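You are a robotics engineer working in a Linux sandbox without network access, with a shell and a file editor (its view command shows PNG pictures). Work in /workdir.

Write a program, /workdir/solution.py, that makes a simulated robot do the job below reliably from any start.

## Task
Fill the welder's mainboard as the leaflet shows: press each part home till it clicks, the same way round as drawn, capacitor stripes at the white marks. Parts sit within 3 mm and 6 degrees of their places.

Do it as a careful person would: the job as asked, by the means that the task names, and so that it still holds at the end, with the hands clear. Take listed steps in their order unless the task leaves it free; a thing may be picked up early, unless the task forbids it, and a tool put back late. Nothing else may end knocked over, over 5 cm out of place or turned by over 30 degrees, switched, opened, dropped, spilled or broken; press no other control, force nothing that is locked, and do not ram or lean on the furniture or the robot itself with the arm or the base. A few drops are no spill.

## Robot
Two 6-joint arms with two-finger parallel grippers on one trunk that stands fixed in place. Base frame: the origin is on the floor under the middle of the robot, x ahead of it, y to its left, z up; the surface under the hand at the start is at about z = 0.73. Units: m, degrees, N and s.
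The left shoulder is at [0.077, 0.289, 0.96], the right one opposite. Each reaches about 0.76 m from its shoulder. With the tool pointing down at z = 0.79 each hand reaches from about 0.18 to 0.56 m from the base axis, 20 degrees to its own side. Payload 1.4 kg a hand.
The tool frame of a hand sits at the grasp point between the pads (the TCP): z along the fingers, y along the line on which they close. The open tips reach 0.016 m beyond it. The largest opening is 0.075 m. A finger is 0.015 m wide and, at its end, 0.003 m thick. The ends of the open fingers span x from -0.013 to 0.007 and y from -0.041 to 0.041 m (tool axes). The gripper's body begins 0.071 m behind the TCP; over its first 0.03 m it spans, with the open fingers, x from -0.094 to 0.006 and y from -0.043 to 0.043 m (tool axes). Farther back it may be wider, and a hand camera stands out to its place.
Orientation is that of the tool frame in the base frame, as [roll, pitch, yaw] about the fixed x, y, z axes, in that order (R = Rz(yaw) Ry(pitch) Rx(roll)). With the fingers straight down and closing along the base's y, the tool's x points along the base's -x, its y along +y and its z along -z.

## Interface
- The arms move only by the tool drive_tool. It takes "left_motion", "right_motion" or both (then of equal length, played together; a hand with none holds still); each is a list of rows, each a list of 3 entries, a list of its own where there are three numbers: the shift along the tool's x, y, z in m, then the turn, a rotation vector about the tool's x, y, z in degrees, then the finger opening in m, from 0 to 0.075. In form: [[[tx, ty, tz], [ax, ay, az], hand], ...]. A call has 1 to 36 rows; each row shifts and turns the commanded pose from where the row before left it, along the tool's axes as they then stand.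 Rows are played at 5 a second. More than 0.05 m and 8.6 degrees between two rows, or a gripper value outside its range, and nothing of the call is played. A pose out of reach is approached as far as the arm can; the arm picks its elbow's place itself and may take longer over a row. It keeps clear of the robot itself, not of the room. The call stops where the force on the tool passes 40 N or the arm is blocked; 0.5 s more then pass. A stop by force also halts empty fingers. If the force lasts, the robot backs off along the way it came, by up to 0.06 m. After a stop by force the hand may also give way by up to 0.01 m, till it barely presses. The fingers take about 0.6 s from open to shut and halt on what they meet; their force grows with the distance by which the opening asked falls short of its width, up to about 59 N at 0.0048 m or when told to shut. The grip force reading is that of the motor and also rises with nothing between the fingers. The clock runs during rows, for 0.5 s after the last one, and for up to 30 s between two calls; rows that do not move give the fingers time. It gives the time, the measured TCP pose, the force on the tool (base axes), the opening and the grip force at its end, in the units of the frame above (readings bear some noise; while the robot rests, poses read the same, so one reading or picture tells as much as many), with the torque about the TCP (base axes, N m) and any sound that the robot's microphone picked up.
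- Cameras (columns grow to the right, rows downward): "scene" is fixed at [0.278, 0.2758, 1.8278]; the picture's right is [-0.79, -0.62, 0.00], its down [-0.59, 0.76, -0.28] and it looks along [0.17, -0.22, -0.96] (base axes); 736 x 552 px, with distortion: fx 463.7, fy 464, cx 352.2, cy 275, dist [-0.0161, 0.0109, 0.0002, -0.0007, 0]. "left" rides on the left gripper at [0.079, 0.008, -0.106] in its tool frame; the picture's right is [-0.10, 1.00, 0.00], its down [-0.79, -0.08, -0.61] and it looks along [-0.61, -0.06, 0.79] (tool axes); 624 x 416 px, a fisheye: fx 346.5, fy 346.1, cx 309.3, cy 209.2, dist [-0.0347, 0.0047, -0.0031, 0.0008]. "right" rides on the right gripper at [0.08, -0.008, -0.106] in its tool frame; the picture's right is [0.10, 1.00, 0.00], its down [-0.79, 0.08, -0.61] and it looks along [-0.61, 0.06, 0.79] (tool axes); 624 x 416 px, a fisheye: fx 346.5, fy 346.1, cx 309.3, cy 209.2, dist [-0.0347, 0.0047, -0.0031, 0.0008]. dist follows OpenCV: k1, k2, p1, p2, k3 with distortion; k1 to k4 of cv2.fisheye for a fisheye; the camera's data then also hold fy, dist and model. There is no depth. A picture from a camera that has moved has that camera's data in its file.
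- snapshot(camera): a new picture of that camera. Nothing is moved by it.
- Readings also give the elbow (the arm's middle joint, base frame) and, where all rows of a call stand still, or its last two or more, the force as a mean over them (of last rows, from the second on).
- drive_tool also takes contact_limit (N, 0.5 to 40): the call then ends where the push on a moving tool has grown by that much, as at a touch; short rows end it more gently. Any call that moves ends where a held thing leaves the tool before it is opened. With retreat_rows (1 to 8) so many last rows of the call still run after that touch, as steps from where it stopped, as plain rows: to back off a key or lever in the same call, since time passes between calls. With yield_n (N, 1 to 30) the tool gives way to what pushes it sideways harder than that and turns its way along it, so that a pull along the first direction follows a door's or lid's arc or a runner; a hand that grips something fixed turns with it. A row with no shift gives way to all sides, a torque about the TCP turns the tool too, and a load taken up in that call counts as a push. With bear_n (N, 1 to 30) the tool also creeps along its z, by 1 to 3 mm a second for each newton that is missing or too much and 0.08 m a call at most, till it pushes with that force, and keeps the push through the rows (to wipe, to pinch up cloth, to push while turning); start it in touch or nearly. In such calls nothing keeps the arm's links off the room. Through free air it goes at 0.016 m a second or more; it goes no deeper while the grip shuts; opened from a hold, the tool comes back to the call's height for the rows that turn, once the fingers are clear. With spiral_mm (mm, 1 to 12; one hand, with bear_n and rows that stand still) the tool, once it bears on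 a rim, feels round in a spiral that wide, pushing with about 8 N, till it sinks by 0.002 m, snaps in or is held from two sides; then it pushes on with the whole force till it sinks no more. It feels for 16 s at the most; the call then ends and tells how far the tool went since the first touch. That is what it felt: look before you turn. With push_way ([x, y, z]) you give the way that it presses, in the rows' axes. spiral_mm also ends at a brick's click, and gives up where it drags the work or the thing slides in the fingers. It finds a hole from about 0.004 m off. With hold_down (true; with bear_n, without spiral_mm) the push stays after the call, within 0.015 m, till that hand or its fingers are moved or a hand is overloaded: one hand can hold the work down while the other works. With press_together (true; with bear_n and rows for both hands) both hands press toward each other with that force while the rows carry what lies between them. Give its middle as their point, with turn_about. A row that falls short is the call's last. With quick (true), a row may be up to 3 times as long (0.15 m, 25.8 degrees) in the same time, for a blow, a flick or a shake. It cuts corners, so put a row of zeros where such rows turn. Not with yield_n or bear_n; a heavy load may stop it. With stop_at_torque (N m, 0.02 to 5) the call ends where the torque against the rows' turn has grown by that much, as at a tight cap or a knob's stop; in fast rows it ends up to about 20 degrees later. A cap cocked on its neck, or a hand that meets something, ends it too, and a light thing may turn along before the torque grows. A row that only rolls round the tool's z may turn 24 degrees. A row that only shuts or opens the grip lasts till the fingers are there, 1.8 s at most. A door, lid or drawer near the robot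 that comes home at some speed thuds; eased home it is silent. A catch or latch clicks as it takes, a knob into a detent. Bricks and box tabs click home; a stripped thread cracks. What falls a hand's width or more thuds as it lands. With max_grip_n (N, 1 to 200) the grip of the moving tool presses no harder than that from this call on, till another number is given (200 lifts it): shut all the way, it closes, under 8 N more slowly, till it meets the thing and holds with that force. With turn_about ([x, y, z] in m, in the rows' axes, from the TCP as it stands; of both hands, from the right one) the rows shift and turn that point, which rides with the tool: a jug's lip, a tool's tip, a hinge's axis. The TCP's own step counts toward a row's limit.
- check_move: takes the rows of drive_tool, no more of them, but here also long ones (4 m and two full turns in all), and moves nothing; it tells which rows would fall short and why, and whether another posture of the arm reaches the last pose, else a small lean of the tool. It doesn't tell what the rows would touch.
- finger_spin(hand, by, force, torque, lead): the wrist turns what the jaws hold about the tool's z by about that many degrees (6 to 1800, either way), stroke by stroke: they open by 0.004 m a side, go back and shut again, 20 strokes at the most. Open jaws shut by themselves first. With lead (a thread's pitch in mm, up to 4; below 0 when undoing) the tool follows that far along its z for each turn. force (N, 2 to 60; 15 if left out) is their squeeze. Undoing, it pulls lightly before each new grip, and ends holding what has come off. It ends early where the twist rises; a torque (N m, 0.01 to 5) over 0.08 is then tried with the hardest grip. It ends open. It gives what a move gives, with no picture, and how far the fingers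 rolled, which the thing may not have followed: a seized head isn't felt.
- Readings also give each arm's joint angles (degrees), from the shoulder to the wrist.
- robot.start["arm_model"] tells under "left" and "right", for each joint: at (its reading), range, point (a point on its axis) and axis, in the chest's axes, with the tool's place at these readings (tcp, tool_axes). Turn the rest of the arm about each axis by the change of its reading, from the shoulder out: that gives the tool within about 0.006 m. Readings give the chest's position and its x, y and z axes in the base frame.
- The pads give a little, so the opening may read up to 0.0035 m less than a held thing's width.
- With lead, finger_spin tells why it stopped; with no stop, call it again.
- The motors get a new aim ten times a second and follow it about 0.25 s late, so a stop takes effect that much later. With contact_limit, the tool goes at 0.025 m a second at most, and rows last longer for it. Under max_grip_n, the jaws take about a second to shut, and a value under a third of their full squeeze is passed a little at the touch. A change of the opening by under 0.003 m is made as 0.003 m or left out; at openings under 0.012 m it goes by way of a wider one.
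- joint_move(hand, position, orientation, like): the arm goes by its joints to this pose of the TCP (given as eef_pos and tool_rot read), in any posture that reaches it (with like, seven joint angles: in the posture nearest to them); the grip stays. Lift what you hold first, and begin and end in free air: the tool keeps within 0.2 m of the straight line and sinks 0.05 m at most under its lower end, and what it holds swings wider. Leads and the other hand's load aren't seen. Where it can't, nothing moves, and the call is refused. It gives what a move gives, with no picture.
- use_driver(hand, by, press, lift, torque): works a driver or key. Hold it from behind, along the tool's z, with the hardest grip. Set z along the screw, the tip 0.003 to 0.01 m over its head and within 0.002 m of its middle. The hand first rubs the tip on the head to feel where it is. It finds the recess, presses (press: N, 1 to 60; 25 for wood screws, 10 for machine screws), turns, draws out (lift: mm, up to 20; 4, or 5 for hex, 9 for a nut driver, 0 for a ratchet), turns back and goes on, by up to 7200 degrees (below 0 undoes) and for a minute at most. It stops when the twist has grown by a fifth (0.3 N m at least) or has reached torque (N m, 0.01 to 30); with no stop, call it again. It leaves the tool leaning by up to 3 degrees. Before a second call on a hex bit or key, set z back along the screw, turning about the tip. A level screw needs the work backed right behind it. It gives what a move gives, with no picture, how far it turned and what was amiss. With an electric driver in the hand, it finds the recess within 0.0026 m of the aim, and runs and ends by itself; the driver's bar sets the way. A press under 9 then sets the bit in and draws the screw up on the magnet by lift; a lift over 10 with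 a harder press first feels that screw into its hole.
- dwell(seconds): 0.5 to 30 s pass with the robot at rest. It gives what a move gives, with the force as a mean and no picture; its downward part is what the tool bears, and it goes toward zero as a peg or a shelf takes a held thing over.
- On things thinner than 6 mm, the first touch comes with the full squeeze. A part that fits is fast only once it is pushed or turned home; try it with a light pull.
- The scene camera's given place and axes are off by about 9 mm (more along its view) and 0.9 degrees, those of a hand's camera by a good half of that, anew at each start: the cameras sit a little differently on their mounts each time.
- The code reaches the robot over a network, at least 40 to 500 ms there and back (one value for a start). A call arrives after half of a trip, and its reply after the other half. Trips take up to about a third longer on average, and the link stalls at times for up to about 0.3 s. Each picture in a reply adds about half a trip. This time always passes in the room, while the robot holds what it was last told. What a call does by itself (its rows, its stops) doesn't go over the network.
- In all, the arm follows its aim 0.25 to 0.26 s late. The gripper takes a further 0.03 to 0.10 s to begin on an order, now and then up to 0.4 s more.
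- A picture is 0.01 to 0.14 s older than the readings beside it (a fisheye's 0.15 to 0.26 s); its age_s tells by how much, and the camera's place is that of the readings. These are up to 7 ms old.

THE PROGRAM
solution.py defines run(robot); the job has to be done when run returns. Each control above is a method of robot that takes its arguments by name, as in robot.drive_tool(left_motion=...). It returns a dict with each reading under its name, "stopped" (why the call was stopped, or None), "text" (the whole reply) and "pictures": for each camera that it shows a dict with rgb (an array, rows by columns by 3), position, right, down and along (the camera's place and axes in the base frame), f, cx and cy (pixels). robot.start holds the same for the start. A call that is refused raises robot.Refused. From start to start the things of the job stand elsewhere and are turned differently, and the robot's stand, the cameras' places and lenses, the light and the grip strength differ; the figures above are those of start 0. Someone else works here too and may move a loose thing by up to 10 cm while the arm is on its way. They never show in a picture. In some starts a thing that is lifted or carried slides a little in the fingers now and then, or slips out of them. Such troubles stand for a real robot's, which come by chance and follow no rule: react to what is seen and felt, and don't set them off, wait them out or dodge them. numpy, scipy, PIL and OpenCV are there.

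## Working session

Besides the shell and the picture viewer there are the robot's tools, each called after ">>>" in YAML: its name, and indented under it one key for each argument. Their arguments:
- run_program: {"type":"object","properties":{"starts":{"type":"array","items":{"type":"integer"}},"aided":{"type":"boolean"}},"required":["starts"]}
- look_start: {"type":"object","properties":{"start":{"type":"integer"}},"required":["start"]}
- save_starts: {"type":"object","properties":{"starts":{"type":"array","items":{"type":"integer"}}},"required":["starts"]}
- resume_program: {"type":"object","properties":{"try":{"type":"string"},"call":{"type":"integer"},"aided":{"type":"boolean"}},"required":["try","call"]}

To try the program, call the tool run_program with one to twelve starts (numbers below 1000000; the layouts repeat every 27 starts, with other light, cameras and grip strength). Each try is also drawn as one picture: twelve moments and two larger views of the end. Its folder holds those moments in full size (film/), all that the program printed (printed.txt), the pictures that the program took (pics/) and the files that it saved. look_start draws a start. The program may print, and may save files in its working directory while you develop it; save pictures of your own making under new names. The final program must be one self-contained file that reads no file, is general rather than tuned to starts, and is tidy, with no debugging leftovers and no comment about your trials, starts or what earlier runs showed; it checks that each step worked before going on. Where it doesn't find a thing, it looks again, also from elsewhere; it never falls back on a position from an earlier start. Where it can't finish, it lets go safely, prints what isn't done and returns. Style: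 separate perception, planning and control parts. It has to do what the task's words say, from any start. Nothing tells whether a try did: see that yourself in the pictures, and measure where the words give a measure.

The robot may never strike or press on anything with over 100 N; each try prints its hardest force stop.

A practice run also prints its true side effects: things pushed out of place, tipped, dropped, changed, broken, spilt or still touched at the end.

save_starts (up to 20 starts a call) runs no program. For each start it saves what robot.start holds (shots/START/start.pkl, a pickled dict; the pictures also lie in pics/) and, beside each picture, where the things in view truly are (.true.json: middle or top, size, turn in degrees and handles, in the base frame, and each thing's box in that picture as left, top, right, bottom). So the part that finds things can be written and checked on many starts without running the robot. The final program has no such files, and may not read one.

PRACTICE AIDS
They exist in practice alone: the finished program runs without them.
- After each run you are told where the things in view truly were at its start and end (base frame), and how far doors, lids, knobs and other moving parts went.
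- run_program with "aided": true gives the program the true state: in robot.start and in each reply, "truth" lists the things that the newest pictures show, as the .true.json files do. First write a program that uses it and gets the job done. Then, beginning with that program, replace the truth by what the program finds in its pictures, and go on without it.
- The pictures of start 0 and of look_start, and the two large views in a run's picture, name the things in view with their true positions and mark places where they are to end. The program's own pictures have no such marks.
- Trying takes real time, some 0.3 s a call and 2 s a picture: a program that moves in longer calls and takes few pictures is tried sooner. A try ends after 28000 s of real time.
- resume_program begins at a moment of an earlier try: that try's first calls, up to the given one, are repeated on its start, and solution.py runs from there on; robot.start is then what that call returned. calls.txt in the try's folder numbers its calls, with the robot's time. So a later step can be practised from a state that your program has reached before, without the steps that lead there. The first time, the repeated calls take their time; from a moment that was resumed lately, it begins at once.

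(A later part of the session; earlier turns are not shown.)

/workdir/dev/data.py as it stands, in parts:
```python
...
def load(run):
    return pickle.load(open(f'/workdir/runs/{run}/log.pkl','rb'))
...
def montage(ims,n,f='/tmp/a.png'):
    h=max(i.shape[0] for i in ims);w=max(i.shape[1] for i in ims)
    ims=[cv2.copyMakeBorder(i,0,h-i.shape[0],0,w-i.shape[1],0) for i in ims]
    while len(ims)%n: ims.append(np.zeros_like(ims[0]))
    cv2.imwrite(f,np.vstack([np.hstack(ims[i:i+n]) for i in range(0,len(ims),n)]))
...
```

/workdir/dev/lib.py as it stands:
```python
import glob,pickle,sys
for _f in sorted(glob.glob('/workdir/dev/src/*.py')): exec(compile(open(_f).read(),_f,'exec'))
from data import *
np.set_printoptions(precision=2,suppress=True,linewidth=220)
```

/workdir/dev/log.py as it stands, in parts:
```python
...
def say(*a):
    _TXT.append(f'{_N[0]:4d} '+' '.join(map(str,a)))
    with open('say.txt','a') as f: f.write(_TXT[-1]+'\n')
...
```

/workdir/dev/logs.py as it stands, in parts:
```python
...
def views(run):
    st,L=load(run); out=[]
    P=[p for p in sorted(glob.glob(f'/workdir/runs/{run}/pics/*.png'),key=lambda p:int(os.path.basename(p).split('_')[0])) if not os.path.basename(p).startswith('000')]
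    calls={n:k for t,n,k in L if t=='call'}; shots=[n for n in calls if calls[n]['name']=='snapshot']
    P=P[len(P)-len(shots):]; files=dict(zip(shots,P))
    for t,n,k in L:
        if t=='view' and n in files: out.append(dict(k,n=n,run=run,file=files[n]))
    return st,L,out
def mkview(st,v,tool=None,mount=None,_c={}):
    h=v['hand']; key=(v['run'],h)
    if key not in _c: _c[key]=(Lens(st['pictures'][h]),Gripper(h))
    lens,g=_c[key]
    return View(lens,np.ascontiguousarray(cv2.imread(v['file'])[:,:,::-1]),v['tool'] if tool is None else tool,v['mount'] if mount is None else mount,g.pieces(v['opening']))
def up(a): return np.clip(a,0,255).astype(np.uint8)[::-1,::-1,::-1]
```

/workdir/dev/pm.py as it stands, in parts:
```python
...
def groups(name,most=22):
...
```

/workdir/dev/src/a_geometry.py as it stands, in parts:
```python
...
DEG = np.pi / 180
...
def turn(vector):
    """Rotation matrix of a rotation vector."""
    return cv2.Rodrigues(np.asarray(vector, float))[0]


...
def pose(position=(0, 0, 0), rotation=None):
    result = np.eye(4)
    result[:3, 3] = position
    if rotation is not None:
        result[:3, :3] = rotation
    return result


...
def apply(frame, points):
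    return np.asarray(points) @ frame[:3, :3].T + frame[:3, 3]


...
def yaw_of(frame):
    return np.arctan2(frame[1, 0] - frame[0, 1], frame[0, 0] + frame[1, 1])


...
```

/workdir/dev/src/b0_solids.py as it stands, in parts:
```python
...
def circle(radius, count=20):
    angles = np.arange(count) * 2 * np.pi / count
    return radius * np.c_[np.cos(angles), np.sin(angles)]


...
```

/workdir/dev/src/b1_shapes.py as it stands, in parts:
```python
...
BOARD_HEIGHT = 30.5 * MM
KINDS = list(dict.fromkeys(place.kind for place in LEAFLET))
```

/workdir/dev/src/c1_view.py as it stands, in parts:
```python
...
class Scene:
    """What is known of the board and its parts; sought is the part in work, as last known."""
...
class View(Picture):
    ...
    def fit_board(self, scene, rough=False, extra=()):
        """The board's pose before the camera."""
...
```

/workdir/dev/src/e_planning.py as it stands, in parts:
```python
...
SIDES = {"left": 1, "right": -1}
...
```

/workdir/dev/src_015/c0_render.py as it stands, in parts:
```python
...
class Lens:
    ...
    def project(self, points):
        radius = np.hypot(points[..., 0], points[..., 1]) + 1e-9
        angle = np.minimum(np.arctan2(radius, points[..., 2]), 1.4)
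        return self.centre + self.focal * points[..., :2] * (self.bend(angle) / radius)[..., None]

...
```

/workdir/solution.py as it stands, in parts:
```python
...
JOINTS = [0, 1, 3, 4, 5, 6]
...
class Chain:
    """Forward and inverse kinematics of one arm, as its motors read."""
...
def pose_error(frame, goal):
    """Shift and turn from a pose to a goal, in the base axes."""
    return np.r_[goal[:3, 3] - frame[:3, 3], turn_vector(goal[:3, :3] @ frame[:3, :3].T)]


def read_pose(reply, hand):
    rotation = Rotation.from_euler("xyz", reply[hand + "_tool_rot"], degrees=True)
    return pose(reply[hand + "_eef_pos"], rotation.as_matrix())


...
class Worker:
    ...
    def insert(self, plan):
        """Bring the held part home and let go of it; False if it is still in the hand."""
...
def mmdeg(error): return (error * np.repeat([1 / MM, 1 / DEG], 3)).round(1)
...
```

View /tmp/a.png

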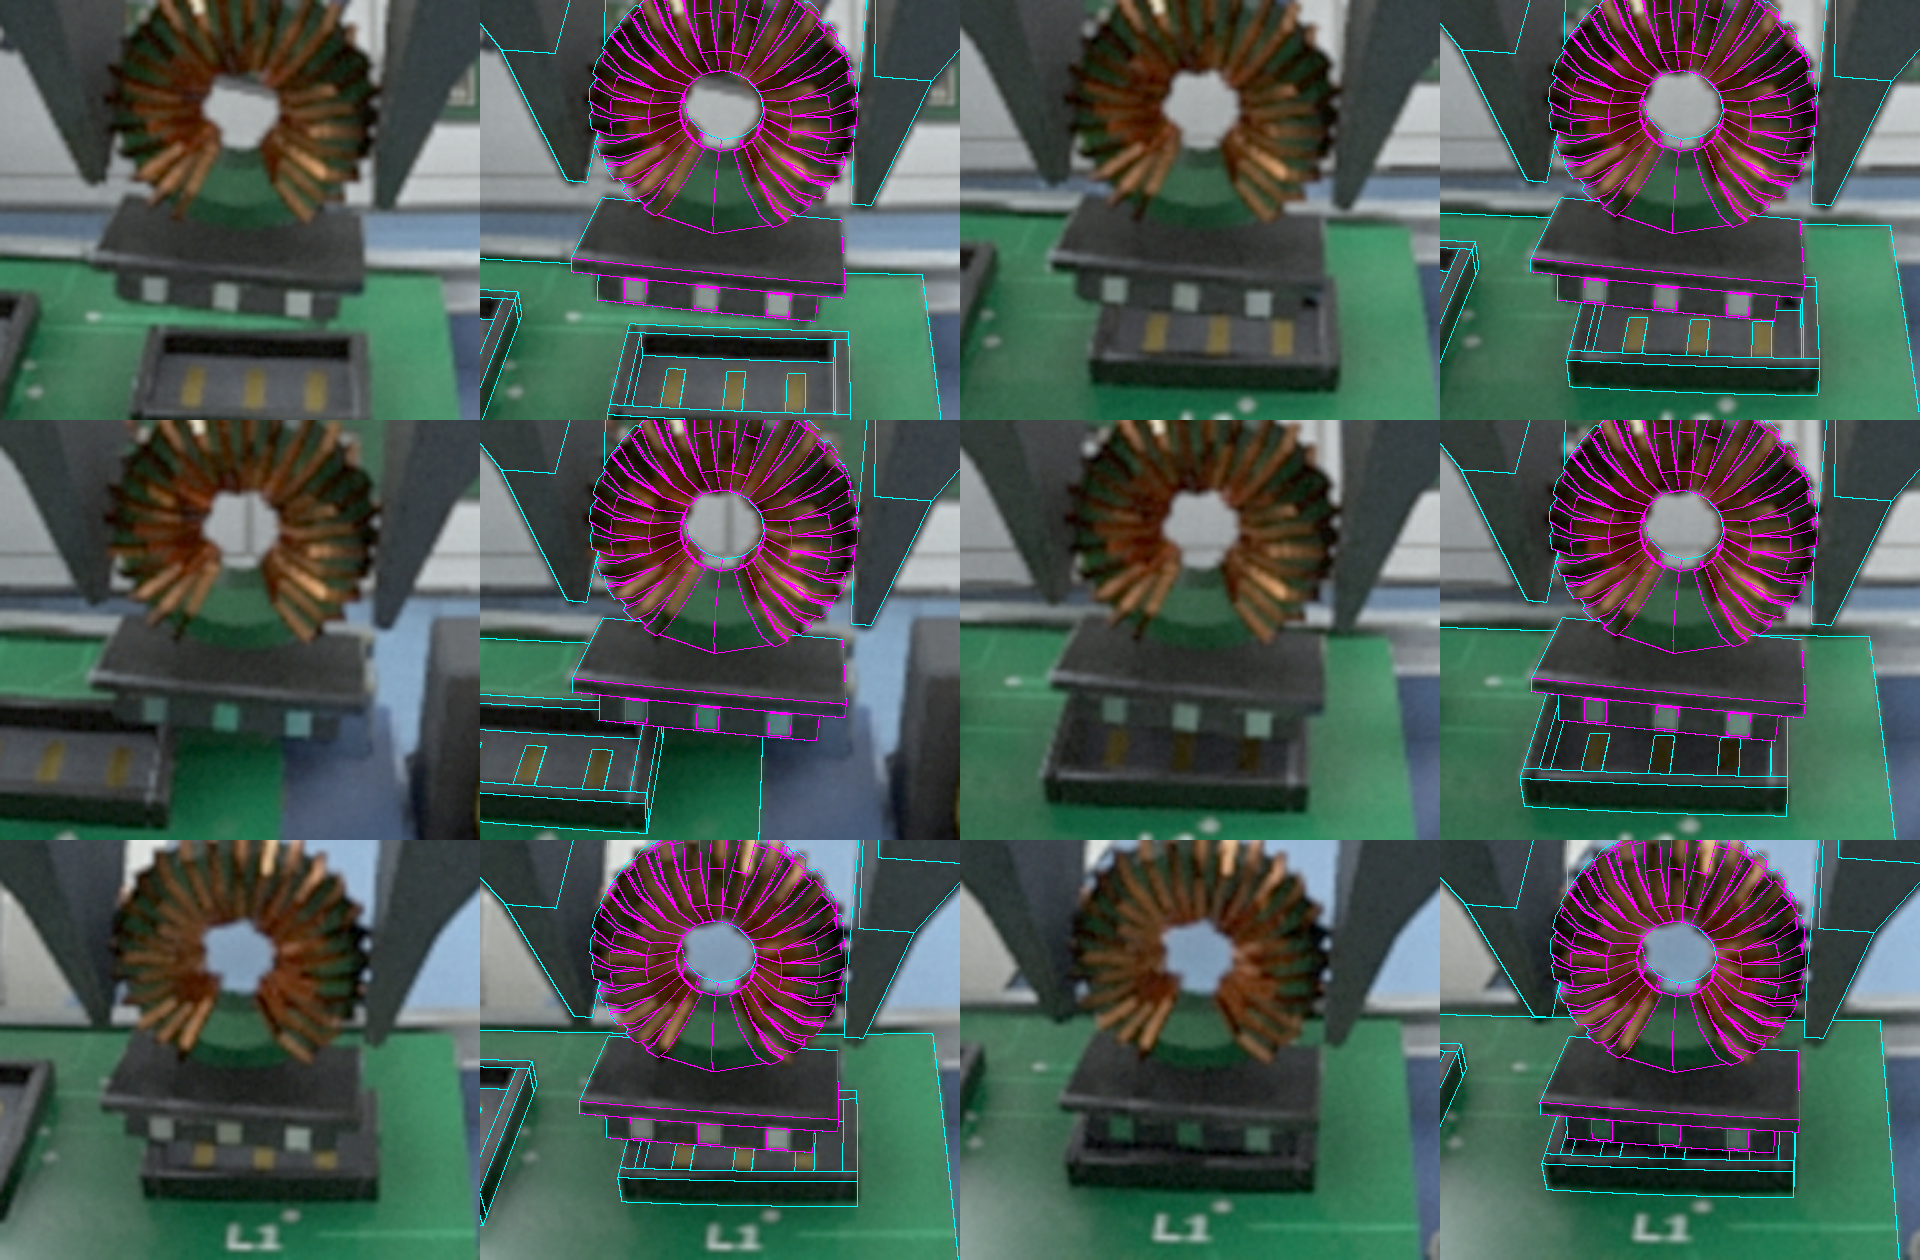

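```bash
cd /workdir/dev; cat > sw.py <<'E'
import sys,pickle,numpy as np; sys.path.insert(0,'/workdir')
from solution import *
np.set_printoptions(suppress=True,linewidth=200)
run,a,b,h=sys.argv[1],int(sys.argv[2]),int(sys.argv[3]),sys.argv[4]
st,L=pickle.load(open(f'/workdir/runs/{run}/log.pkl','rb'))
ch=Chain(st,h); p0=None
for t,n,k in L:
    if t=='call' and a<=n<=b and k['name']!='snapshot':
        r=k['reply']; T=read_pose(r,h); p0=T if p0 is None else p0
        print(n,k['name'],len(k['args'].get(h+'_motion',[])),mmdeg(pose_error(p0,T)),np.array(r[h+'_joint angles'])[JOINTS],r[h+'_force'],r[h+'_ft_torque'],r['stopped'])
E
python3 sw.py 016_start2 162 184 right; echo; python3 sw.py 016_start1 103 112 right; echo;  python3 sw.py 016_start2 190 200 right; python3 sw.py 016_start2 224 233 right
```

```text
162 drive_tool 6 [0. 0. 0. 0. 0. 0.] [19.8 59.1 57.  37.8 96.3 23.2] [-1.1, -0.5, 2.1] [-0.09, 0.06, 0.01] None
164 drive_tool 4 [-1.  -2.9 -6.6 -0.3  0.6 -0.2] [19.6 59.7 57.  37.8 96.3 23.2] [-6.9, -2.4, 1.0] [-0.07, 0.13, -0.03] None
165 drive_tool 4 [ 1.8 -0.4 -2.9  0.5 -0.1  0.1] [19.5 59.5 56.9 37.3 95.6 23.2] [7.2, 2.2, -2.5] [-0.09, 0.12, -0.02] None
166 drive_tool 7 [ 1.1 -0.5 -7.   0.5  0.2  0.1] [19.5 59.9 57.1 37.  95.7 23.2] [-13.0, -4.2, 3.1] [-0.03, -0.05, -0.01] None
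167 drive_tool 4 [ 1.2 -0.4 -7.5  0.4  0.2  0.1] [19.6 60.  56.9 37.  95.8 23.2] [0.6, 0.0, 7.6] [-0.01, 0.16, 0.0] None
168 drive_tool 7 [ 7.6 -2.  -6.6  0.3 -0.   0. ] [19.2 61.3 54.1 38.2 95.7 22.8] [-9.5, -1.7, 4.0] [-0.07, 0.06, -0.14] None
169 drive_tool 7 [ 15.2 -31.5  -5.3  -1.6  -0.9  -1.8] [16.8 60.4 55.6 37.3 97.3 21.3] [11.8, 4.6, 2.0] [0.02, 0.2, -0.02] None
172 drive_tool 9 [ 14.3 -31.4  60.5  -1.6  -0.9  -1.7] [16.7 57.6 46.  49.7 97.3 21.2] [-0.4, 0.0, -4.0] [0.09, -0.12, -0.03] None
174 drive_tool 9 [-0.6 -1.4 10.3 -0.3  0.3  0.1] [19.7 58.7 55.1 40.5 96.3 23. ] [0.7, 0.3, 3.0] [-0.15, 0.11, 0.02] None
176 drive_tool 6 [ 1.  -2.1  0.1 -0.4 -0.8 -0.5] [19.8 58.5 58.2 36.6 97.1 23.4] [13.2, 3.0, -1.4] [-0.01, 0.14, 0.11] None
178 drive_tool 4 [ 0.3  0.9  0.1  0.8 -0.5  0.2] [19.7 58.4 58.3 36.5 95.6 23.2] [8.1, 2.5, -2.4] [-0.06, 0.03, -0.1] None
179 drive_tool 7 [-1.3 -0.3 -5.7  0.6  0.1  0.2] [19.6 59.  58.5 36.3 95.5 23.2] [-3.5, -1.1, 1.2] [-0.07, 0.04, -0.03] None
180 drive_tool 4 [-1.  -1.6 -7.1  0.5  0.1  0. ] [19.5 59.1 58.4 36.3 95.7 23.3] [3.4, 1.9, 6.5] [-0.13, 0.23, -0.01] None
181 drive_tool 7 [ 7.3 -2.9 -6.6  0.5  0.1  0.2] [19.1 61.3 54.2 38.2 95.4 22.6] [-16.8, -3.6, 3.0] [-0.03, -0.03, -0.14] None
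182 drive_tool 7 [ 14.9 -33.3  -5.3  -1.7  -1.   -1.7] [16.6 60.  56.4 36.7 97.3 21. ] [12.8, 4.1, -0.4] [0.05, 0.14, -0.03] None

103 drive_tool 6 [0. 0. 0. 0. 0. 0.] [19.5 60.8 53.9 40.6 95.  18.6] [10.4, 3.3, -0.8] [-0.01, 0.12, 0.07] None
105 drive_tool 4 [-1.  -0.3 -4.5 -0.2  0.4 -0.2] [19.5 61.3 53.9 40.5 95.1 18.8] [-5.4, -1.9, 0.3] [0.04, 0.11, 0.1] None
106 drive_tool 4 [ 1.6 -0.6 -1.9 -0.  -0.2 -0.7] [19.4 61.1 53.9 40.1 95.4 19.2] [1.7, 0.6, -1.1] [0.01, 0.05, 0.04] None
107 drive_tool 7 [ 1.8 -1.2 -4.2  0.1 -0.1 -0.8] [19.4 61.3 54.  39.8 95.3 19.2] [-1.4, -1.3, 2.6] [-0.01, 0.13, 0.02] None
108 drive_tool 4 [ 0.2 -2.7 -7.4 -0.1  0.3 -0.7] [19.2 61.3 54.5 39.7 95.2 19.2] [0.6, 0.7, 6.8] [-0.04, 0.02, 0.03] None
109 drive_tool 7 [ 6.  -6.2 -8.6 -0.3  0.1 -0.5] [18.7 62.8 52.  40.6 95.1 18.3] [-13.3, -3.1, 2.9] [0.0, -0.04, -0.04] None
110 drive_tool 7 [ 6.5 -9.1 -7.5 -0.4 -0.2  0.2] [18.4 62.2 53.1 39.8 94.8 17.3] [10.8, 8.4, 2.1] [0.0, 0.07, 0.0] None
112 drive_tool 10 [  0.9  -5.3 -10.7  -4.4  -9.1  -0.3] [ 21.3  54.4  71.3  22.3 102.4  17. ] [6.3, 5.4, 4.0] [0.21, 0.17, 0.25] None

191 drive_tool 4 [0. 0. 0. 0. 0. 0.] [19.4 60.6 55.4 38.2 95.8 23. ] [-5.9, -3.3, 1.6] [-0.08, 0.09, 0.0] None
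192 drive_tool 4 [ 3.8 -1.3  7.5 -0.  -1.1 -0.6] [19.3 60.  55.2 38.1 96.3 23.2] [8.9, 3.7, -2.4] [0.03, 0.17, 0.12] None
193 drive_tool 5 [-0.7 -1.7  0.4 -0.9 -0.4 -0.5] [19.6 60.2 56.2 37.8 96.9 23.2] [2.7, 1.0, 1.7] [0.11, -0.02, 0.07] None
194 drive_tool 4 [ 1.3  1.2  4.1  0.2 -0.8 -0.2] [19.5 59.9 56.2 37.4 96.  23.2] [2.9, 0.5, -3.8] [-0.17, 0.07, -0.01] None
195 drive_tool 7 [ 1.2  0.9  0.4  0.1 -0.6 -0.2] [19.5 60.3 56.2 37.2 96.  23.2] [0.1, -0.8, 3.6] [-0.04, 0.13, 0.01] None
196 drive_tool 4 [ 1.4 -0.4 -0.3  0.  -0.5 -0.4] [19.4 60.4 56.1 37.2 96.1 23.2] [5.3, 2.0, 9.0] [-0.03, 0.17, 0.05] None
197 drive_tool 7 [ 5.4 -3.   0.4 -0.2 -0.3 -0.5] [19.1 61.6 53.6 38.8 96.1 23. ] [-11.3, -2.1, 5.0] [-0.06, 0.03, -0.14] None
198 drive_tool 7 [ 7.  -9.3  3.6 -0.2 -0.7 -0.5] [18.4 60.7 54.6 38.2 95.9 22.4] [10.6, 8.2, 1.9] [-0.04, 0.16, -0.09] None
200 drive_tool 10 [  4.6 -22.2   2.3  -7.3 -10.4  -2.2] [ 20.4  53.   72.9  20.7 106.4  20.5] [8.0, 3.4, 3.3] [0.12, 0.17, 0.03] None
225 drive_tool 7 [0. 0. 0. 0. 0. 0.] [18.3 64.4 46.1 47.5 92.1 23.3] [13.9, 5.5, -1.6] [-0.13, 0.07, 0.0] None
227 drive_tool 4 [ 4.8  0.   3.3  0.  -1.3 -0.3] [18.2 64.  46.4 46.4 92.5 23.4] [14.6, 4.4, -1.7] [0.05, 0.18, 0.09] None
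228 drive_tool 7 [ 2.7  0.  -4.  -0.1 -0.7 -0.3] [18.3 64.6 46.7 46.2 92.5 23.5] [-6.6, -2.5, 2.7] [-0.02, 0.12, 0.01] None
229 drive_tool 4 [ 2.5  1.7 -4.8 -0.1 -0.6 -0.1] [18.4 64.8 46.4 46.2 92.4 23.5] [6.5, 1.4, 7.0] [-0.11, 0.23, -0.05] None
230 drive_tool 7 [ 9.4 -0.3 -4.6 -0.3 -0.8  0. ] [18.1 67.4 41.2 48.8 92.5 23. ] [-6.1, -0.5, 3.4] [-0.08, 0.14, -0.06] None
231 drive_tool 7 [ 17.5 -29.1  -3.1  -2.3  -1.5  -1.8] [15.7 66.6 42.6 48.1 94.3 21.6] [10.5, 3.2, -1.0] [0.1, 0.11, -0.01] None
```

```bash
cd /workdir/dev; cat > att.py <<'E'
import sys,re,glob,collections
import numpy as np
rows=[]
for f in sorted(g for r in sys.argv[1:] for g in glob.glob(f'/workdir/runs/{r}_start*/say.txt')):
    plan=None; cur=None
    for l in open(f):
        w=l.split()
        if len(w)<2: continue
        if w[1]=='PLAN':
            m=re.match(r'\s*\d+ PLAN (.*) (left|right) tilt (\S+) side (\S+)',l); plan=m.groups()
        if w[1]=='touch': cur=dict(f=f.split('/')[-2],n=w[0],plan=plan,lines=[]); rows.append(cur)
        if cur is not None and (w[1] in('touch','sweep','end') or re.match(r'F\d+$',w[1])):
            v=re.findall(r'\[([^\]]*)\]',l); cur['lines'].append((w[1],np.array(v[0].split(),float),np.array(v[1].split(),float),'SNAP' in l))
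c=collections.Counter(); 
for r in rows:
    ok=any(x[3] for x in r['lines']); r['ok']=ok; c[r['plan'][0],ok]+=1
if __name__=='__main__':
    for lab in dict.fromkeys(r['plan'][0] for r in rows):
        print('==',lab,c[lab,True],c[lab,False])
        for r in rows:
            if r['plan'][0]==lab and not r['ok']:
                print('  ',r['f'],r['n'],*r['plan'][1:],' '.join(f"{t}{list(map(float,a))}" for t,a,b,s in r['lines'][:4]).replace(', ',','))
E
python3 att.py 015 016
```

```text
== F1 10 3
   015_start11 80 left 15 0 touch[0.6,2.2,5.7] F6[1.4,1.4,5.0] F13[-0.3,-1.6,1.5] F19[1.7,-4.3,-0.5]
   015_start13 50 left 10 0 touch[1.0,3.0,7.2] F6[0.9,2.5,7.1] F13[2.1,2.1,4.9] F19[2.3,1.8,3.6]
   015_start9 48 left 10 0 touch[1.1,0.2,5.0] F6[0.9,0.3,4.8] F13[0.5,-0.3,3.5] F19[0.1,-0.9,2.4]
== F2 12 10
   015_start10 72 left 20 0 touch[-0.7,2.7,8.5] F6[0.6,1.9,7.7] F13[-0.7,1.9,6.2] F19[-0.1,-0.8,4.2]
   015_start13 96 left 0 0 touch[0.6,2.0,7.1] F6[-0.1,1.9,6.4] F13[0.6,1.6,5.0] F19[1.0,1.4,3.5]
   015_start13 114 left 0 0 touch[1.4,2.4,7.1] F6[1.4,1.9,6.3] F13[0.0,2.7,4.7] F19[0.1,2.5,3.5]
   015_start15 78 left 5 0 touch[1.2,1.5,6.6] F6[1.7,1.4,5.8] F13[1.0,1.3,4.2] F19[1.9,0.6,2.9]
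   015_start15 97 left 5 0 touch[1.3,3.6,6.5] F6[1.5,3.5,6.0] F13[0.7,3.3,4.2] F19[2.0,2.3,2.9]
   015_start15 117 left 5 0 touch[2.0,1.3,7.0] F6[1.1,1.7,6.2] F13[2.2,1.1,4.5] F19[1.4,0.5,2.7]
   015_start7 76 left 10 0 touch[1.5,1.4,8.1] F6[2.5,1.1,8.2] F13[0.1,1.0,5.7] F19[0.0,-0.4,3.7]
   015_start8 88 left 20 0 touch[1.8,-3.4,-7.3] F6[7.3,-14.0,-25.4] end[6.3,-13.8,-24.8]
   015_start8 100 left 20 0 touch[4.3,-6.8,-10.0] F6[10.1,-17.7,-27.6] end[10.0,-17.0,-27.8]
   015_start8 114 left 20 0 touch[3.4,-5.0,-6.7] F6[9.6,-19.9,-24.7] end[8.3,-19.8,-30.7]
== F1 F2 12 0
== D1 12 3
   015_start8 154 left 30 1 touch[-3.3,-5.6,2.1] sweep[23.5,24.6,2.1] end[23.5,24.6,2.0]
   015_start8 168 left 30 1 touch[-5.6,-8.7,1.8] sweep[22.4,24.6,5.6] end[22.4,24.7,5.7]
   015_start8 183 left 30 1 touch[-2.1,-3.9,1.8] sweep[24.2,22.4,3.8] end[24.2,22.4,3.8]
== K2 12 3
   015_start8 257 left 40 -1 touch[1.8,-6.0,1.0] sweep[-22.2,-4.6,1.2] end[-22.1,-4.6,1.2]
   015_start8 271 left 40 -1 touch[4.3,-10.5,-0.6] sweep[-22.0,-13.1,-1.5] end[-22.0,-13.2,-1.5]
   015_start8 286 left 40 -1 touch[6.3,-4.6,-6.1] sweep[-3.8,1.7,-5.0] end[-3.8,1.7,-4.9]
== K1 11 1
   015_start10 203 left 40 -1 touch[3.7,-5.4,2.7] sweep[3.1,2.0,1.0] sweep[0.5,0.9,-0.7] F6[3.0,0.7,-0.2]
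== X1 12 6
   015_start11 280 right 20 -1 touch[-2.3,14.2,5.6] sweep[-24.5,64.0,12.8] end[-25.0,64.1,12.8]
   015_start11 297 right 20 -1 touch[-0.1,11.7,5.2] sweep[-18.7,62.8,11.3] end[-19.0,62.8,11.4]
   015_start11 314 right 20 -1 touch[-6.4,18.8,1.8] sweep[-20.3,64.3,4.4] end[-20.8,64.3,4.5]
   015_start9 236 right 10 1 touch[-4.6,-0.7,5.7] sweep[18.1,54.4,10.4] end[18.4,54.5,10.3]
   015_start9 251 right 10 1 touch[-6.0,-3.8,5.6] sweep[16.9,25.5,1.6] end[17.0,25.4,1.6]
   015_start9 268 right 10 1 touch[-6.9,2.8,6.5] sweep[16.3,57.2,10.4] end[16.5,57.0,10.0]
== X2 11 0
== C5 12 19
   015_start10 302 right 35 1 touch[-3.7,-4.6,3.9] sweep[29.9,27.3,-0.3] end[30.9,27.7,-0.2]
   015_start10 315 right 35 1 touch[-3.5,-6.4,4.5] sweep[0.2,-1.4,1.6] F6[-0.7,-1.8,1.9] F13[-0.3,-3.6,-1.2]
   015_start10 337 right 35 1 touch[-3.4,-2.8,2.9] sweep[0.2,-1.8,1.8] F6[-0.5,-2.4,2.4] F13[0.1,-4.4,-1.3]
   015_start14 272 right 35 1 touch[-3.6,-4.6,4.7] sweep[0.3,-1.7,1.4] F6[-0.6,-2.2,1.9] F13[-0.8,-4.8,-1.3]
   015_start14 293 right 35 1 touch[-6.4,-7.9,4.4] sweep[0.1,-1.8,1.9] F6[-0.8,-1.9,2.2] F13[-0.9,-4.4,-1.0]
   015_start14 315 right 35 1 touch[-2.1,-2.1,3.5] sweep[-0.0,-1.4,1.5] F6[-0.5,-2.3,2.5] F13[-0.9,-4.6,-1.1]
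   015_start5 269 right 40 1 touch[-3.6,-4.9,4.5] sweep[0.3,-1.9,1.9] F6[-0.8,-2.0,2.2] F13[-0.2,-3.9,0.2]
   015_start5 289 right 40 1 touch[-4.4,-8.3,4.9] sweep[0.3,-1.8,1.8] F6[-1.1,-1.7,2.3] F13[-0.5,-3.8,-0.1]
   015_start5 310 right 40 1 touch[-3.3,-3.8,3.5] sweep[0.4,-2.0,2.0] F6[-0.6,-1.8,2.2] F13[-0.2,-3.7,-0.2]
   015_start6 295 right 35 1 touch[-3.7,-5.4,3.3] sweep[0.4,-1.6,1.8] F6[-0.5,-1.7,1.8] F13[-0.6,-3.7,-1.8]
   015_start6 319 right 35 1 touch[-5.1,-8.9,3.9] sweep[0.3,-2.0,2.4] F6[-0.6,-1.8,2.0] F13[-0.8,-3.6,-1.9]
   015_start6 339 right 35 1 touch[-1.0,-0.7,2.8] sweep[0.5,-1.3,3.2] F6[-0.5,-1.6,1.8] F13[-0.4,-3.4,-1.8]
   015_start8 391 left 20 -1 touch[4.1,-2.9,8.8] sweep[-23.4,28.8,2.6] end[-23.4,28.8,2.6]
   015_start8 404 left 20 -1 touch[5.2,-7.0,6.0] sweep[-23.1,20.4,4.5] end[-23.1,20.4,4.5]
   015_start8 420 left 20 -1 touch[4.0,-2.2,6.0] sweep[-20.6,27.0,9.3] end[-20.6,27.1,9.3]
   015_start8 455 left 25 -1 touch[4.9,-4.6,4.6] sweep[-21.4,22.0,14.7] end[-21.4,22.0,14.7]
   015_start8 468 left 25 -1 touch[4.6,-7.5,4.6] sweep[-20.6,21.4,10.5] end[-20.6,21.4,10.5]
   015_start8 481 left 25 -1 touch[5.7,-2.1,4.7] sweep[-16.1,25.0,13.7] end[-16.2,25.0,13.7]
   015_start9 384 right 30 1 touch[-18.8,14.3,13.6] sweep[15.0,39.2,0.8] end[15.3,39.1,0.8]
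== C6 12 13
   015_start10 431 left 20 -1 touch[3.7,-4.3,3.1] sweep[-13.1,22.6,2.5] end[-13.1,22.6,2.4]
   015_start8 513 left 20 -1 touch[4.5,-7.8,1.2] sweep[-21.1,32.0,9.9] end[-21.1,32.0,9.9]
   015_start8 526 left 20 -1 touch[7.0,-14.5,-4.0] sweep[5.4,-8.6,-4.0] sweep[9.2,-5.6,-3.9] end[9.2,-5.6,-3.9]
   015_start8 545 left 20 -1 touch[2.2,-2.7,0.8] sweep[-21.8,38.4,10.9] end[-21.8,38.4,10.9]
   015_start8 576 left 15 -1 touch[1.3,-7.3,1.4] sweep[-23.6,38.0,8.7] end[-23.6,38.0,8.7]
   015_start8 589 left 15 -1 touch[4.7,-9.4,0.4] sweep[-22.5,40.6,11.0] end[-22.5,40.6,11.0]
   015_start8 602 left 15 -1 touch[1.8,-4.9,1.5] sweep[-23.4,36.7,9.9] end[-23.4,36.7,9.8]
   015_start8 633 left 25 -1 touch[6.4,-6.9,-0.5] sweep[-19.7,27.2,7.7] end[-19.6,27.3,7.7]
   015_start8 648 left 25 -1 touch[6.7,-14.4,-3.4] sweep[-10.7,-11.3,-6.1] end[-10.8,-11.3,-6.1]
   015_start8 661 left 25 -1 touch[2.4,-3.6,-0.6] sweep[-23.0,28.2,7.4] end[-23.0,28.2,7.4]
   015_start8 695 left 10 -1 touch[1.9,-2.8,7.9] sweep[-0.9,8.5,5.7] end[-0.9,8.5,5.7]
   015_start8 708 left 10 -1 touch[3.3,-6.1,8.2] sweep[-0.3,8.6,5.5] end[-0.3,8.5,5.6]
   015_start8 721 left 10 -1 touch[2.5,-1.7,7.6] sweep[-0.5,8.4,5.9] end[-0.4,8.5,5.9]
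== Q1 10 4
   015_start13 391 right 30 -1 touch[4.3,-7.5,17.9] sweep[-0.7,1.3,18.0] F6[-0.3,1.4,14.9] F13[-2.0,-1.4,4.3]
   015_start15 443 right 35 -1 touch[5.9,-4.3,18.2] sweep[0.8,0.5,17.7] F6[1.3,2.4,0.6] F13[3.2,-0.1,-1.4]
   015_start16 359 right 35 -1 touch[2.2,-6.4,18.0] sweep[-1.7,-6.7,17.6] sweep[-40.0,7.5,33.7] end[-39.5,7.2,33.5]
   015_start16 375 right 35 -1 touch[6.4,-7.9,17.2] sweep[-0.7,-4.7,18.4] sweep[-0.6,-3.7,17.5] F6[2.3,-2.6,15.1]
== Q2 10 7
   015_start13 423 right 25 -1 touch[6.2,-5.1,17.9] sweep[-0.6,1.4,19.7] F6[-15.3,11.6,20.7] end[-16.2,11.9,21.2]
   015_start8 830 right 25 -1 touch[12.0,-7.4,13.4] sweep[-3.8,20.3,13.9] end[-3.8,20.2,13.9]
   015_start8 844 right 25 -1 touch[8.3,-6.2,11.3] sweep[-7.7,26.6,12.2] end[-7.7,26.5,12.2]
   015_start8 857 right 25 -1 touch[3.7,-1.6,10.2] sweep[-10.4,25.1,9.6] end[-10.4,25.1,9.6]
   015_start8 889 right 20 -1 touch[12.0,-4.6,9.3] sweep[-7.0,26.6,12.2] end[-7.0,26.7,12.2]
   015_start8 903 right 20 -1 touch[12.2,-7.0,8.5] sweep[-7.6,27.8,9.5] end[-7.6,27.8,9.5]
   015_start8 917 right 20 -1 touch[9.9,-3.2,8.5] sweep[-4.8,26.8,6.1] end[-4.8,26.8,6.1]
== G1 12 6
   015_start8 958 right 20 -1 touch[3.8,-3.4,4.2] sweep[2.8,-4.7,4.0] sweep[-8.0,-9.7,5.0] end[-8.0,-9.7,5.0]
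   015_start8 974 right 20 -1 touch[4.4,-5.6,4.6] sweep[2.9,-4.6,4.1] sweep[-5.6,-8.3,4.9] end[-5.6,-8.3,4.9]
   015_start8 991 right 20 -1 touch[0.0,-1.1,6.0] sweep[-17.6,35.7,2.0] end[-17.6,35.7,1.9]
   015_start8 1027 right 15 -1 touch[4.6,-2.3,5.6] sweep[1.8,-3.2,4.6] sweep[-5.3,-6.2,5.1] end[-5.3,-6.2,5.2]
   015_start8 1045 right 15 -1 touch[3.3,-4.0,5.8] sweep[1.1,-3.6,5.3] sweep[5.3,40.5,1.7] end[5.4,40.5,1.7]
   015_start8 1063 right 15 -1 touch[1.2,-1.1,7.2] sweep[-10.3,35.2,2.1] end[-10.3,35.2,2.1]
== G2 9 16
   015_start11 553 right 20 1 touch[-6.3,-2.8,-1.4] sweep[-5.0,7.1,7.1] end[-4.7,7.1,8.2]
   015_start12 413 right 20 1 touch[-3.0,-5.7,-1.1] sweep[-0.1,-4.0,-0.8] sweep[0.0,-4.2,-0.4] F6[-2.4,-2.8,-1.4]
   015_start12 438 right 20 1 touch[-4.7,-9.5,-1.4] sweep[-0.4,-4.1,-1.2] sweep[-0.0,-4.5,-0.3] F6[-2.2,-3.1,-0.6]
   015_start12 461 right 20 1 touch[-2.7,-4.4,1.9] sweep[-0.4,-2.7,-2.0] F6[-0.9,-1.0,-0.3] F13[-0.4,-2.7,-3.7]
   015_start14 510 right 30 -1 touch[5.5,-3.1,4.6] sweep[-0.2,-5.1,2.6] sweep[-0.1,-4.8,2.3] F6[2.0,-5.0,-0.6]
   015_start14 532 right 30 -1 touch[5.1,-6.8,3.7] sweep[0.3,-3.3,0.8] F6[1.0,-4.0,0.9] F13[0.5,-6.5,-2.0]
   015_start14 553 right 30 -1 touch[1.5,-3.4,3.8] sweep[-14.7,8.4,6.2] end[-14.9,8.4,6.3]
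   015_start8 1098 right 20 -1 touch[4.0,-2.9,3.7] sweep[3.1,12.3,1.5] end[3.1,12.3,1.5]
   015_start8 1112 right 20 -1 touch[3.7,-5.9,4.3] sweep[2.0,11.8,1.5] end[2.0,11.8,1.5]
   015_start8 1126 right 20 -1 touch[3.5,-0.1,3.2] sweep[3.5,12.4,1.6] end[3.5,12.5,1.5]
   015_start8 1163 right 15 -1 touch[-0.0,-3.1,4.5] sweep[-2.1,9.4,2.4] end[-2.1,9.4,2.4]
   015_start8 1176 right 15 -1 touch[3.9,-6.0,4.6] sweep[3.7,14.3,1.8] end[3.7,14.3,1.8]
   015_start8 1191 right 15 -1 touch[2.3,-1.1,4.3] sweep[3.2,13.0,1.8] end[3.2,13.0,1.8]
   015_start8 1224 right 25 -1 touch[4.1,-4.6,3.4] sweep[3.1,11.3,0.9] end[3.1,11.3,0.9]
   015_start8 1237 right 25 -1 touch[5.3,-5.4,3.4] sweep[3.4,12.1,1.4] end[3.5,12.2,1.4]
   015_start8 1250 right 25 -1 touch[2.8,-0.9,3.0] sweep[0.6,10.0,1.4] end[0.6,10.0,1.4]
== L1 6 20
   015_start10 584 right 35 1 touch[-3.6,-5.0,1.8] sweep[-0.4,4.1,0.7] F6[-1.6,3.8,1.8] F13[-1.5,1.4,-3.1]
   015_start10 603 right 35 1 touch[-4.9,-8.3,2.8] sweep[-0.3,3.4,0.3] F6[-0.9,3.5,2.6] F13[-1.2,1.4,-0.5]
   015_start11 595 right 35 1 touch[-3.6,-5.8,1.8] sweep[-0.6,3.4,0.2] F6[-1.1,3.0,3.5] F13[-1.1,1.1,0.0]
   015_start11 619 right 35 1 touch[-5.7,-5.0,1.8] sweep[-0.5,3.1,0.2] F6[-0.8,2.6,2.5] F13[-1.0,0.7,-0.5]
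   015_start13 524 right 35 1 touch[-4.0,-5.4,3.3] sweep[0.1,3.8,0.4] F6[-0.8,2.8,1.5] F13[-1.7,0.8,-4.3]
   015_start14 600 right 35 1 touch[-2.1,-7.1,2.6] sweep[-1.3,4.2,-1.1] F6[-2.6,3.9,2.0] F13[-3.9,2.1,-1.2]
   015_start14 620 right 35 1 touch[-5.6,-7.7,3.1] sweep[-1.3,5.3,-0.8] end[-1.5,5.4,-1.1]
   015_start16 523 right 35 1 touch[-3.5,-5.9,0.6] sweep[-0.8,5.6,0.4] end[-0.7,5.6,0.4]
   015_start5 524 right 40 1 touch[-2.2,-5.7,2.1] sweep[-1.4,3.3,-1.0] F6[-2.6,4.1,0.9] F13[-3.3,1.7,-2.1]
   015_start5 542 right 40 1 touch[-3.6,-7.9,2.6] sweep[-1.6,3.1,-1.3] F6[-3.0,3.9,-0.3] F13[-3.7,1.9,-2.3]
   015_start5 561 right 40 1 touch[-1.7,-2.6,1.2] sweep[-1.2,4.2,-1.1] F6[-2.6,4.2,-0.3] F13[-3.1,1.9,-2.3]
   015_start5 602 right 35 1 touch[-0.4,-9.3,2.4] sweep[-0.7,4.8,1.3] F6[-1.6,3.4,0.5] F13[-2.2,1.1,-2.5]
   015_start6 572 right 35 1 touch[-4.7,-4.7,2.2] sweep[-0.3,3.9,0.3] F6[-0.9,3.6,0.9] F13[-1.0,1.8,-3.1]
   015_start9 575 right 35 1 touch[-3.3,-6.6,2.7] sweep[-0.4,4.6,-0.3] F6[-1.3,5.0,2.4] F13[-1.9,2.8,-1.0]
   016_start2 167 right 35 1 touch[-6.6,-4.1,5.5] sweep[25.0,8.9,4.2] end[25.0,9.0,4.2]
   016_start2 180 right 35 1 touch[-4.7,-8.3,2.5] sweep[27.2,8.9,4.0] end[27.3,8.8,4.1]
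   016_start2 196 right 35 1 touch[-2.6,-1.4,4.3] sweep[1.4,2.4,5.8] F6[22.2,5.7,7.9] end[23.5,7.8,7.4]
   016_start2 229 right 30 1 touch[-5.2,-4.1,2.8] sweep[25.6,9.9,4.6] end[27.9,10.5,4.8]
   016_start2 248 right 30 1 touch[-6.2,-9.2,3.1] sweep[1.6,3.1,6.5] F6[33.6,6.0,2.2] end[35.1,8.4,1.5]
   016_start2 267 right 30 1 touch[-3.3,2.0,5.0] sweep[18.4,33.1,2.1] end[19.8,32.1,2.0]
== T1 7 7
   015_start10 635 right 35 1 touch[-2.3,-6.1,1.9] sweep[-0.9,1.2,0.7] F6[-2.3,0.2,1.2] F13[-2.0,-1.9,-2.1]
   015_start11 659 right 35 1 touch[-5.6,-7.2,1.8] sweep[-0.2,-0.1,0.0] F6[-0.6,-0.6,1.1] F13[-1.5,-2.7,-2.7]
   015_start12 609 right 35 1 touch[-0.2,-5.5,2.1] sweep[-0.1,2.2,-0.7] F6[-1.1,1.5,0.7] F13[-1.3,-0.5,-3.0]
   015_start14 683 right 40 1 touch[-3.6,-6.5,2.5] sweep[-0.9,2.9,0.4] F6[-2.4,2.4,2.8] F13[-3.2,0.2,-1.9]
   015_start15 580 right 40 1 touch[-3.2,-5.7,2.1] sweep[-1.5,0.2,2.5] F6[-0.9,-1.6,4.6] F13[0.5,-3.8,3.0]
   015_start15 599 right 40 1 touch[-5.6,-9.3,3.6] sweep[-1.9,2.6,0.3] sweep[-2.0,2.5,0.3] F6[-2.3,-2.2,2.1]
   015_start9 625 right 40 1 touch[-5.3,-5.6,2.6] sweep[-1.0,3.3,0.2] F6[-2.4,2.6,2.6] F13[-2.6,0.2,-2.4]
== C4 2 20
   015_start10 672 left 40 0 touch[9.5,34.0,4.3] end[13.1,29.8,4.4]
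   015_start10 688 left 40 0 touch[-1.8,-8.9,4.5] sweep[1.1,1.2,5.2] F6[1.7,1.0,5.1] F13[2.2,-1.6,-1.6]
   015_start11 692 left 40 0 touch[0.2,-5.4,3.9] sweep[1.3,1.9,4.7] F6[0.5,1.8,4.5] F13[1.9,-1.8,-1.7]
   015_start12 671 right 40 0 touch[1.2,-5.3,3.3] sweep[-0.8,1.8,4.4] F6[-0.3,1.3,3.9] F13[-0.7,-1.5,-2.4]
   015_start13 588 left 40 0 touch[6.7,9.0,6.5] sweep[4.8,37.5,13.0] end[2.3,34.2,16.6]
   015_start13 606 left 40 0 touch[1.5,-6.7,2.4] sweep[0.7,1.4,5.1] F6[-0.1,0.1,5.0] F13[2.1,-3.7,-1.6]
   015_start14 729 left 40 0 touch[-3.4,-8.4,5.3] sweep[-0.8,1.2,5.7] F6[0.8,0.3,4.8] F13[3.2,-3.8,-0.8]
   015_start15 642 left 40 0 touch[-0.9,0.2,1.8] sweep[1.0,1.7,3.3] F6[-10.5,15.3,1.3] end[-5.0,29.0,19.7]
   015_start15 657 left 40 0 touch[4.9,0.9,3.1] sweep[10.4,11.9,10.9] end[10.5,12.1,10.7]
   015_start16 607 left 40 0 touch[5.4,8.5,7.5] sweep[-5.4,27.4,16.8] end[-5.5,27.6,16.8]
   015_start16 622 left 40 0 touch[-3.9,-5.9,5.6] sweep[-8.1,24.9,18.4] end[-8.5,25.1,18.5]
   015_start16 634 left 40 0 touch[-3.5,-3.5,4.2] sweep[-13.2,15.5,10.6] end[-13.2,15.5,10.3]
   015_start16 677 left 40 0 touch[0.7,2.5,5.1] sweep[1.5,4.8,6.2] F6[-8.0,24.0,8.0] end[-8.8,25.4,9.2]
   015_start16 692 left 40 0 touch[-1.1,-5.5,5.6] sweep[1.0,2.2,3.7] F6[0.9,1.7,4.0] F13[1.6,-1.0,-1.6]
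   015_start5 702 left 40 0 touch[2.2,13.2,13.3] sweep[-7.5,36.1,18.9] end[-7.9,32.8,20.5]
   015_start5 718 left 40 0 touch[1.0,-10.7,4.6] sweep[0.9,1.5,4.7] F6[1.5,0.6,4.9] F13[1.3,-2.0,-1.2]
   015_start6 636 left 40 0 touch[5.3,18.0,5.5] end[-0.7,30.6,6.7]
   015_start6 654 left 40 0 touch[-1.8,-7.8,5.6] sweep[1.0,1.6,6.0] F6[0.3,1.9,5.3] F13[0.9,-0.7,-0.7]
   015_start7 641 left 40 0 touch[-1.0,-3.6,3.0] sweep[0.3,0.7,2.8] F6[-1.4,-0.4,4.9] F13[0.9,-4.0,-2.2]
   015_start9 660 left 40 0 touch[0.8,-3.5,3.9] sweep[0.3,1.1,3.9] F6[0.0,0.6,4.2] F13[0.4,-2.6,-1.7]
== C3 4 14
   015_start10 724 left 35 0 touch[0.4,-6.5,3.5] sweep[0.9,1.4,3.9] F6[0.0,1.7,5.0] F13[1.2,-1.1,-1.8]
   015_start12 705 left 40 0 touch[-0.3,4.0,4.3] sweep[0.5,3.8,5.7] F6[8.8,26.0,41.1] end[7.6,24.7,36.4]
   015_start12 723 left 40 0 touch[0.5,1.8,4.4] sweep[0.6,2.1,3.5] F6[3.2,28.7,26.2] end[4.1,31.5,24.4]
   015_start12 741 left 40 0 touch[0.1,4.4,5.0] sweep[2.9,2.3,5.6] F6[3.5,30.2,29.2] end[2.3,28.6,24.6]
   015_start12 783 left 40 0 touch[-3.0,2.3,3.3] sweep[0.0,0.9,2.8] F6[7.8,24.8,41.2] end[2.7,12.8,23.3]
   015_start12 801 left 40 0 touch[0.7,1.8,6.7] sweep[-0.0,0.9,3.2] F6[5.0,17.7,30.5] end[0.3,1.2,7.9]
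   015_start12 819 left 40 0 touch[-0.2,10.9,7.6] sweep[-4.8,32.2,9.5] end[-5.6,31.8,10.1]
   015_start13 635 left 35 0 touch[0.6,-5.1,3.3] sweep[1.2,1.9,3.1] F6[1.3,0.6,4.5] F13[2.7,-2.1,-1.7]
   015_start15 701 left 35 0 touch[0.3,-6.3,3.3] sweep[1.3,2.4,3.3] F6[1.2,0.9,4.2] F13[2.7,-2.0,-3.4]
   015_start16 723 left 40 0 touch[-0.7,-5.1,2.5] sweep[0.4,2.4,3.3] F6[-0.3,2.3,3.1] F13[1.0,-0.7,-2.7]
   015_start5 749 left 35 0 touch[0.5,-3.6,3.6] sweep[0.3,1.0,4.2] F6[0.4,0.7,5.4] F13[1.8,-2.2,-1.3]
   015_start6 683 left 40 0 touch[-0.9,-3.8,3.8] sweep[0.6,1.7,3.9] F6[-0.3,1.7,5.0] F13[0.8,-1.1,-0.7]
   015_start7 712 left 35 0 touch[13.4,9.2,4.8] sweep[26.9,46.6,41.6] end[26.8,46.6,41.7]
   015_start9 691 left 40 0 touch[-0.6,-6.5,3.7] sweep[0.6,2.0,4.0] F6[-0.2,1.9,3.8] F13[1.2,-1.3,-1.6]
== C2 9 2
   015_start6 712 left 35 0 touch[-1.6,-7.9,3.2] sweep[0.1,2.5,3.5] F6[0.8,2.3,3.7] F13[2.1,-0.2,-1.9]
   015_start7 770 left 40 0 touch[0.2,-4.6,2.4] sweep[0.0,2.1,3.1] F6[1.4,1.4,4.8] F13[2.1,-0.8,-2.4]
== C1 8 2
   015_start14 818 left 40 0 touch[-0.1,-4.9,2.6] sweep[0.3,2.3,3.1] F6[0.1,1.5,3.3] F13[2.0,-1.4,-2.1]
   015_start9 753 left 40 0 touch[0.4,-5.3,2.7] sweep[0.7,1.9,2.7] F6[0.1,1.3,3.8] F13[1.3,-1.5,-1.6]
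```

```bash
cd /workdir/dev; export OMP_NUM_THREADS=1; cat logs.py data.py | head -60; python3 - <<'E'
from logs import *
st,L,V=views('016_start4')
for t,n,k in L:
    if t=='layout':
        for i,f in k['loose']: print(KINDS[i].name,f[:3,3].round(3),round(yaw_of(f)/DEG))
st2,L2,V2=views('016_start2')
ims=[np.clip(mkview(st2,v).image,0,255).astype(np.uint8) for v in V2 if v['n']==99]
print([v['n'] for v in V][:16])
montage([up(i) for i in ims],1)
E
```

```text
from lib import *
import os
def views(run):
    st,L=load(run); out=[]
    P=[p for p in sorted(glob.glob(f'/workdir/runs/{run}/pics/*.png'),key=lambda p:int(os.path.basename(p).split('_')[0])) if not os.path.basename(p).startswith('000')]
    calls={n:k for t,n,k in L if t=='call'}; shots=[n for n in calls if calls[n]['name']=='snapshot']
    P=P[len(P)-len(shots):]; files=dict(zip(shots,P))
    for t,n,k in L:
        if t=='view' and n in files: out.append(dict(k,n=n,run=run,file=files[n]))
    return st,L,out
def mkview(st,v,tool=None,mount=None,_c={}):
    h=v['hand']; key=(v['run'],h)
    if key not in _c: _c[key]=(Lens(st['pictures'][h]),Gripper(h))
    lens,g=_c[key]
    return View(lens,np.ascontiguousarray(cv2.imread(v['file'])[:,:,::-1]),v['tool'] if tool is None else tool,v['mount'] if mount is None else mount,g.pieces(v['opening']))
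def up(a): return np.clip(a,0,255).astype(np.uint8)[::-1,::-1,::-1]
import pickle,numpy as np,cv2
def load(run):
    return pickle.load(open(f'/workdir/runs/{run}/log.pkl','rb'))
def bgr(p): return np.ascontiguousarray(p['rgb'][:,:,::-1])
def montage(ims,n,f='/tmp/a.png'):
    h=max(i.shape[0] for i in ims);w=max(i.shape[1] for i in ims)
    ims=[cv2.copyMakeBorder(i,0,h-i.shape[0],0,w-i.shape[1],0) for i in ims]
    while len(ims)%n: ims.append(np.zeros_like(ims[0]))
    cv2.imwrite(f,np.vstack([np.hstack(ims[i:i+n]) for i in range(0,len(ims),n)]))
def plot(series,W=300,H=260,title='',dots=True,xl=None,yl=None):
    im=np.full((H,W,3),255,np.uint8); X=np.concatenate([s[0] for s in series]); Y=np.concatenate([s[1] for s in series])
    x0,x1=xl or (X.min(),X.max()); y0,y1=yl or (Y.min(),Y.max()); cols=[(200,0,0),(0,0,220),(0,150,0),(200,0,200),(0,150,200),(150,150,0),(0,0,0),(120,120,120)]
    f=lambda x,y:(int(8+(x-x0)/(x1-x0+1e-12)*(W-16)),int(H-8-(y-y0)/(y1-y0+1e-12)*(H-26)))
    cv2.line(im,f(x0,0),f(x1,0),(200,200,200)); cv2.line(im,f(0,y0),f(0,y1),(200,200,200))
    for k,(x,y) in enumerate(series):
        P=np.array([f(*p) for p in zip(x,y)]); cv2.polylines(im,[P],False,cols[k%8],1,cv2.LINE_AA)
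        if dots:
            for p in P: cv2.circle(im,tuple(int(a) for a in p),1,cols[k%8],-1)
    cv2.putText(im,f'{title} x{x0:.1f}..{x1:.1f} y{y0:.2f}..{y1:.2f}',(2,11),0,.38,(0,0,0)); cv2.rectangle(im,(0,0),(W-1,H-1),(0,0,0)); return im
transformer [ 0.6  -0.21  0.72] -95
heat_sink [ 0.5  -0.32  0.72] -92
card [ 0.54 -0.41  0.73] -64
relay [ 0.68 -0.23  0.73] -85
card [ 0.45 -0.31  0.72] -66
choke [ 0.55 -0.3   0.73] -101
heat_sink [ 0.44 -0.25  0.72] -108
snubber [ 0.34 -0.16  0.72] -71
terminal_2 [ 0.39 -0.43  0.73] -84
terminal_4 [ 0.34 -0.24  0.73] -64
snubber [ 0.32 -0.08  0.73] -63
cover [0.47 0.51 0.73] -104
relay [0.56 0.34 0.72] -76
capacitor [0.59 0.41 0.73] -125
capacitor [0.53 0.41 0.73] -92
capacitor [0.57 0.24 0.73] -76
capacitor [0.65 0.28 0.73] -64
relay [0.4  0.2  0.73] -91
bridge [0.41 0.39 0.73] -95
fuse [0.37 0.27 0.73] -91
fuse [0.31 0.18 0.73] -109
[8, 10, 12, 14, 16, 18, 23, 25, 27, 29, 31, 33, 35, 37, 40, 45]
```

View /tmp/a.png

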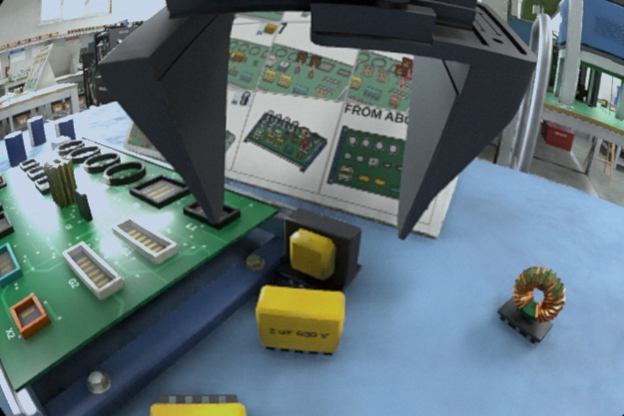

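```bash
cd /workdir/dev; export OMP_NUM_THREADS=1; cat > lf.py <<'E'
from logs import *
ims=[]
W=float(sys.argv[1]) ; c=float(sys.argv[2]); away=float(sys.argv[3]); lean=float(sys.argv[4])
for run in sys.argv[5:]:
    st,L,V=views(run)
    board=[k['board'] for t,n,k in L if t=='layout'][0]
    for h in SIDES:
        v=[v for v in V if v['hand']==h][2]
        w=mkview(st,v); sc=Scene(); sc.board=board
        fit=w.fit_board(sc,rough=True)
        F=fit.frame@pose((c,away,-BOARD_HEIGHT),turn([-lean*DEG,0,0]))
        im=np.clip(w.image,0,255).astype(np.uint8).copy()
        t=np.linspace(0,1,60)
        for P in (np.c_[(t-.5)*W,0*t,0*t],np.c_[0*t-W/2,0*t,t*.3],np.c_[0*t+W/2,0*t,t*.3]):
            q=apply(F,P); q=q[q[:,2]>0.02]
            for p in w.lens.project(q).astype(int): cv2.circle(im,tuple(map(int,p)),1,(255,0,0),-1)
        ims.append(up(im))
montage(ims,3)
E
python3 lf.py .52 0 .18 12 016_start0 016_start4 015_start9 015_start14 015_start12 015_start16
```

```text
(no output)
```

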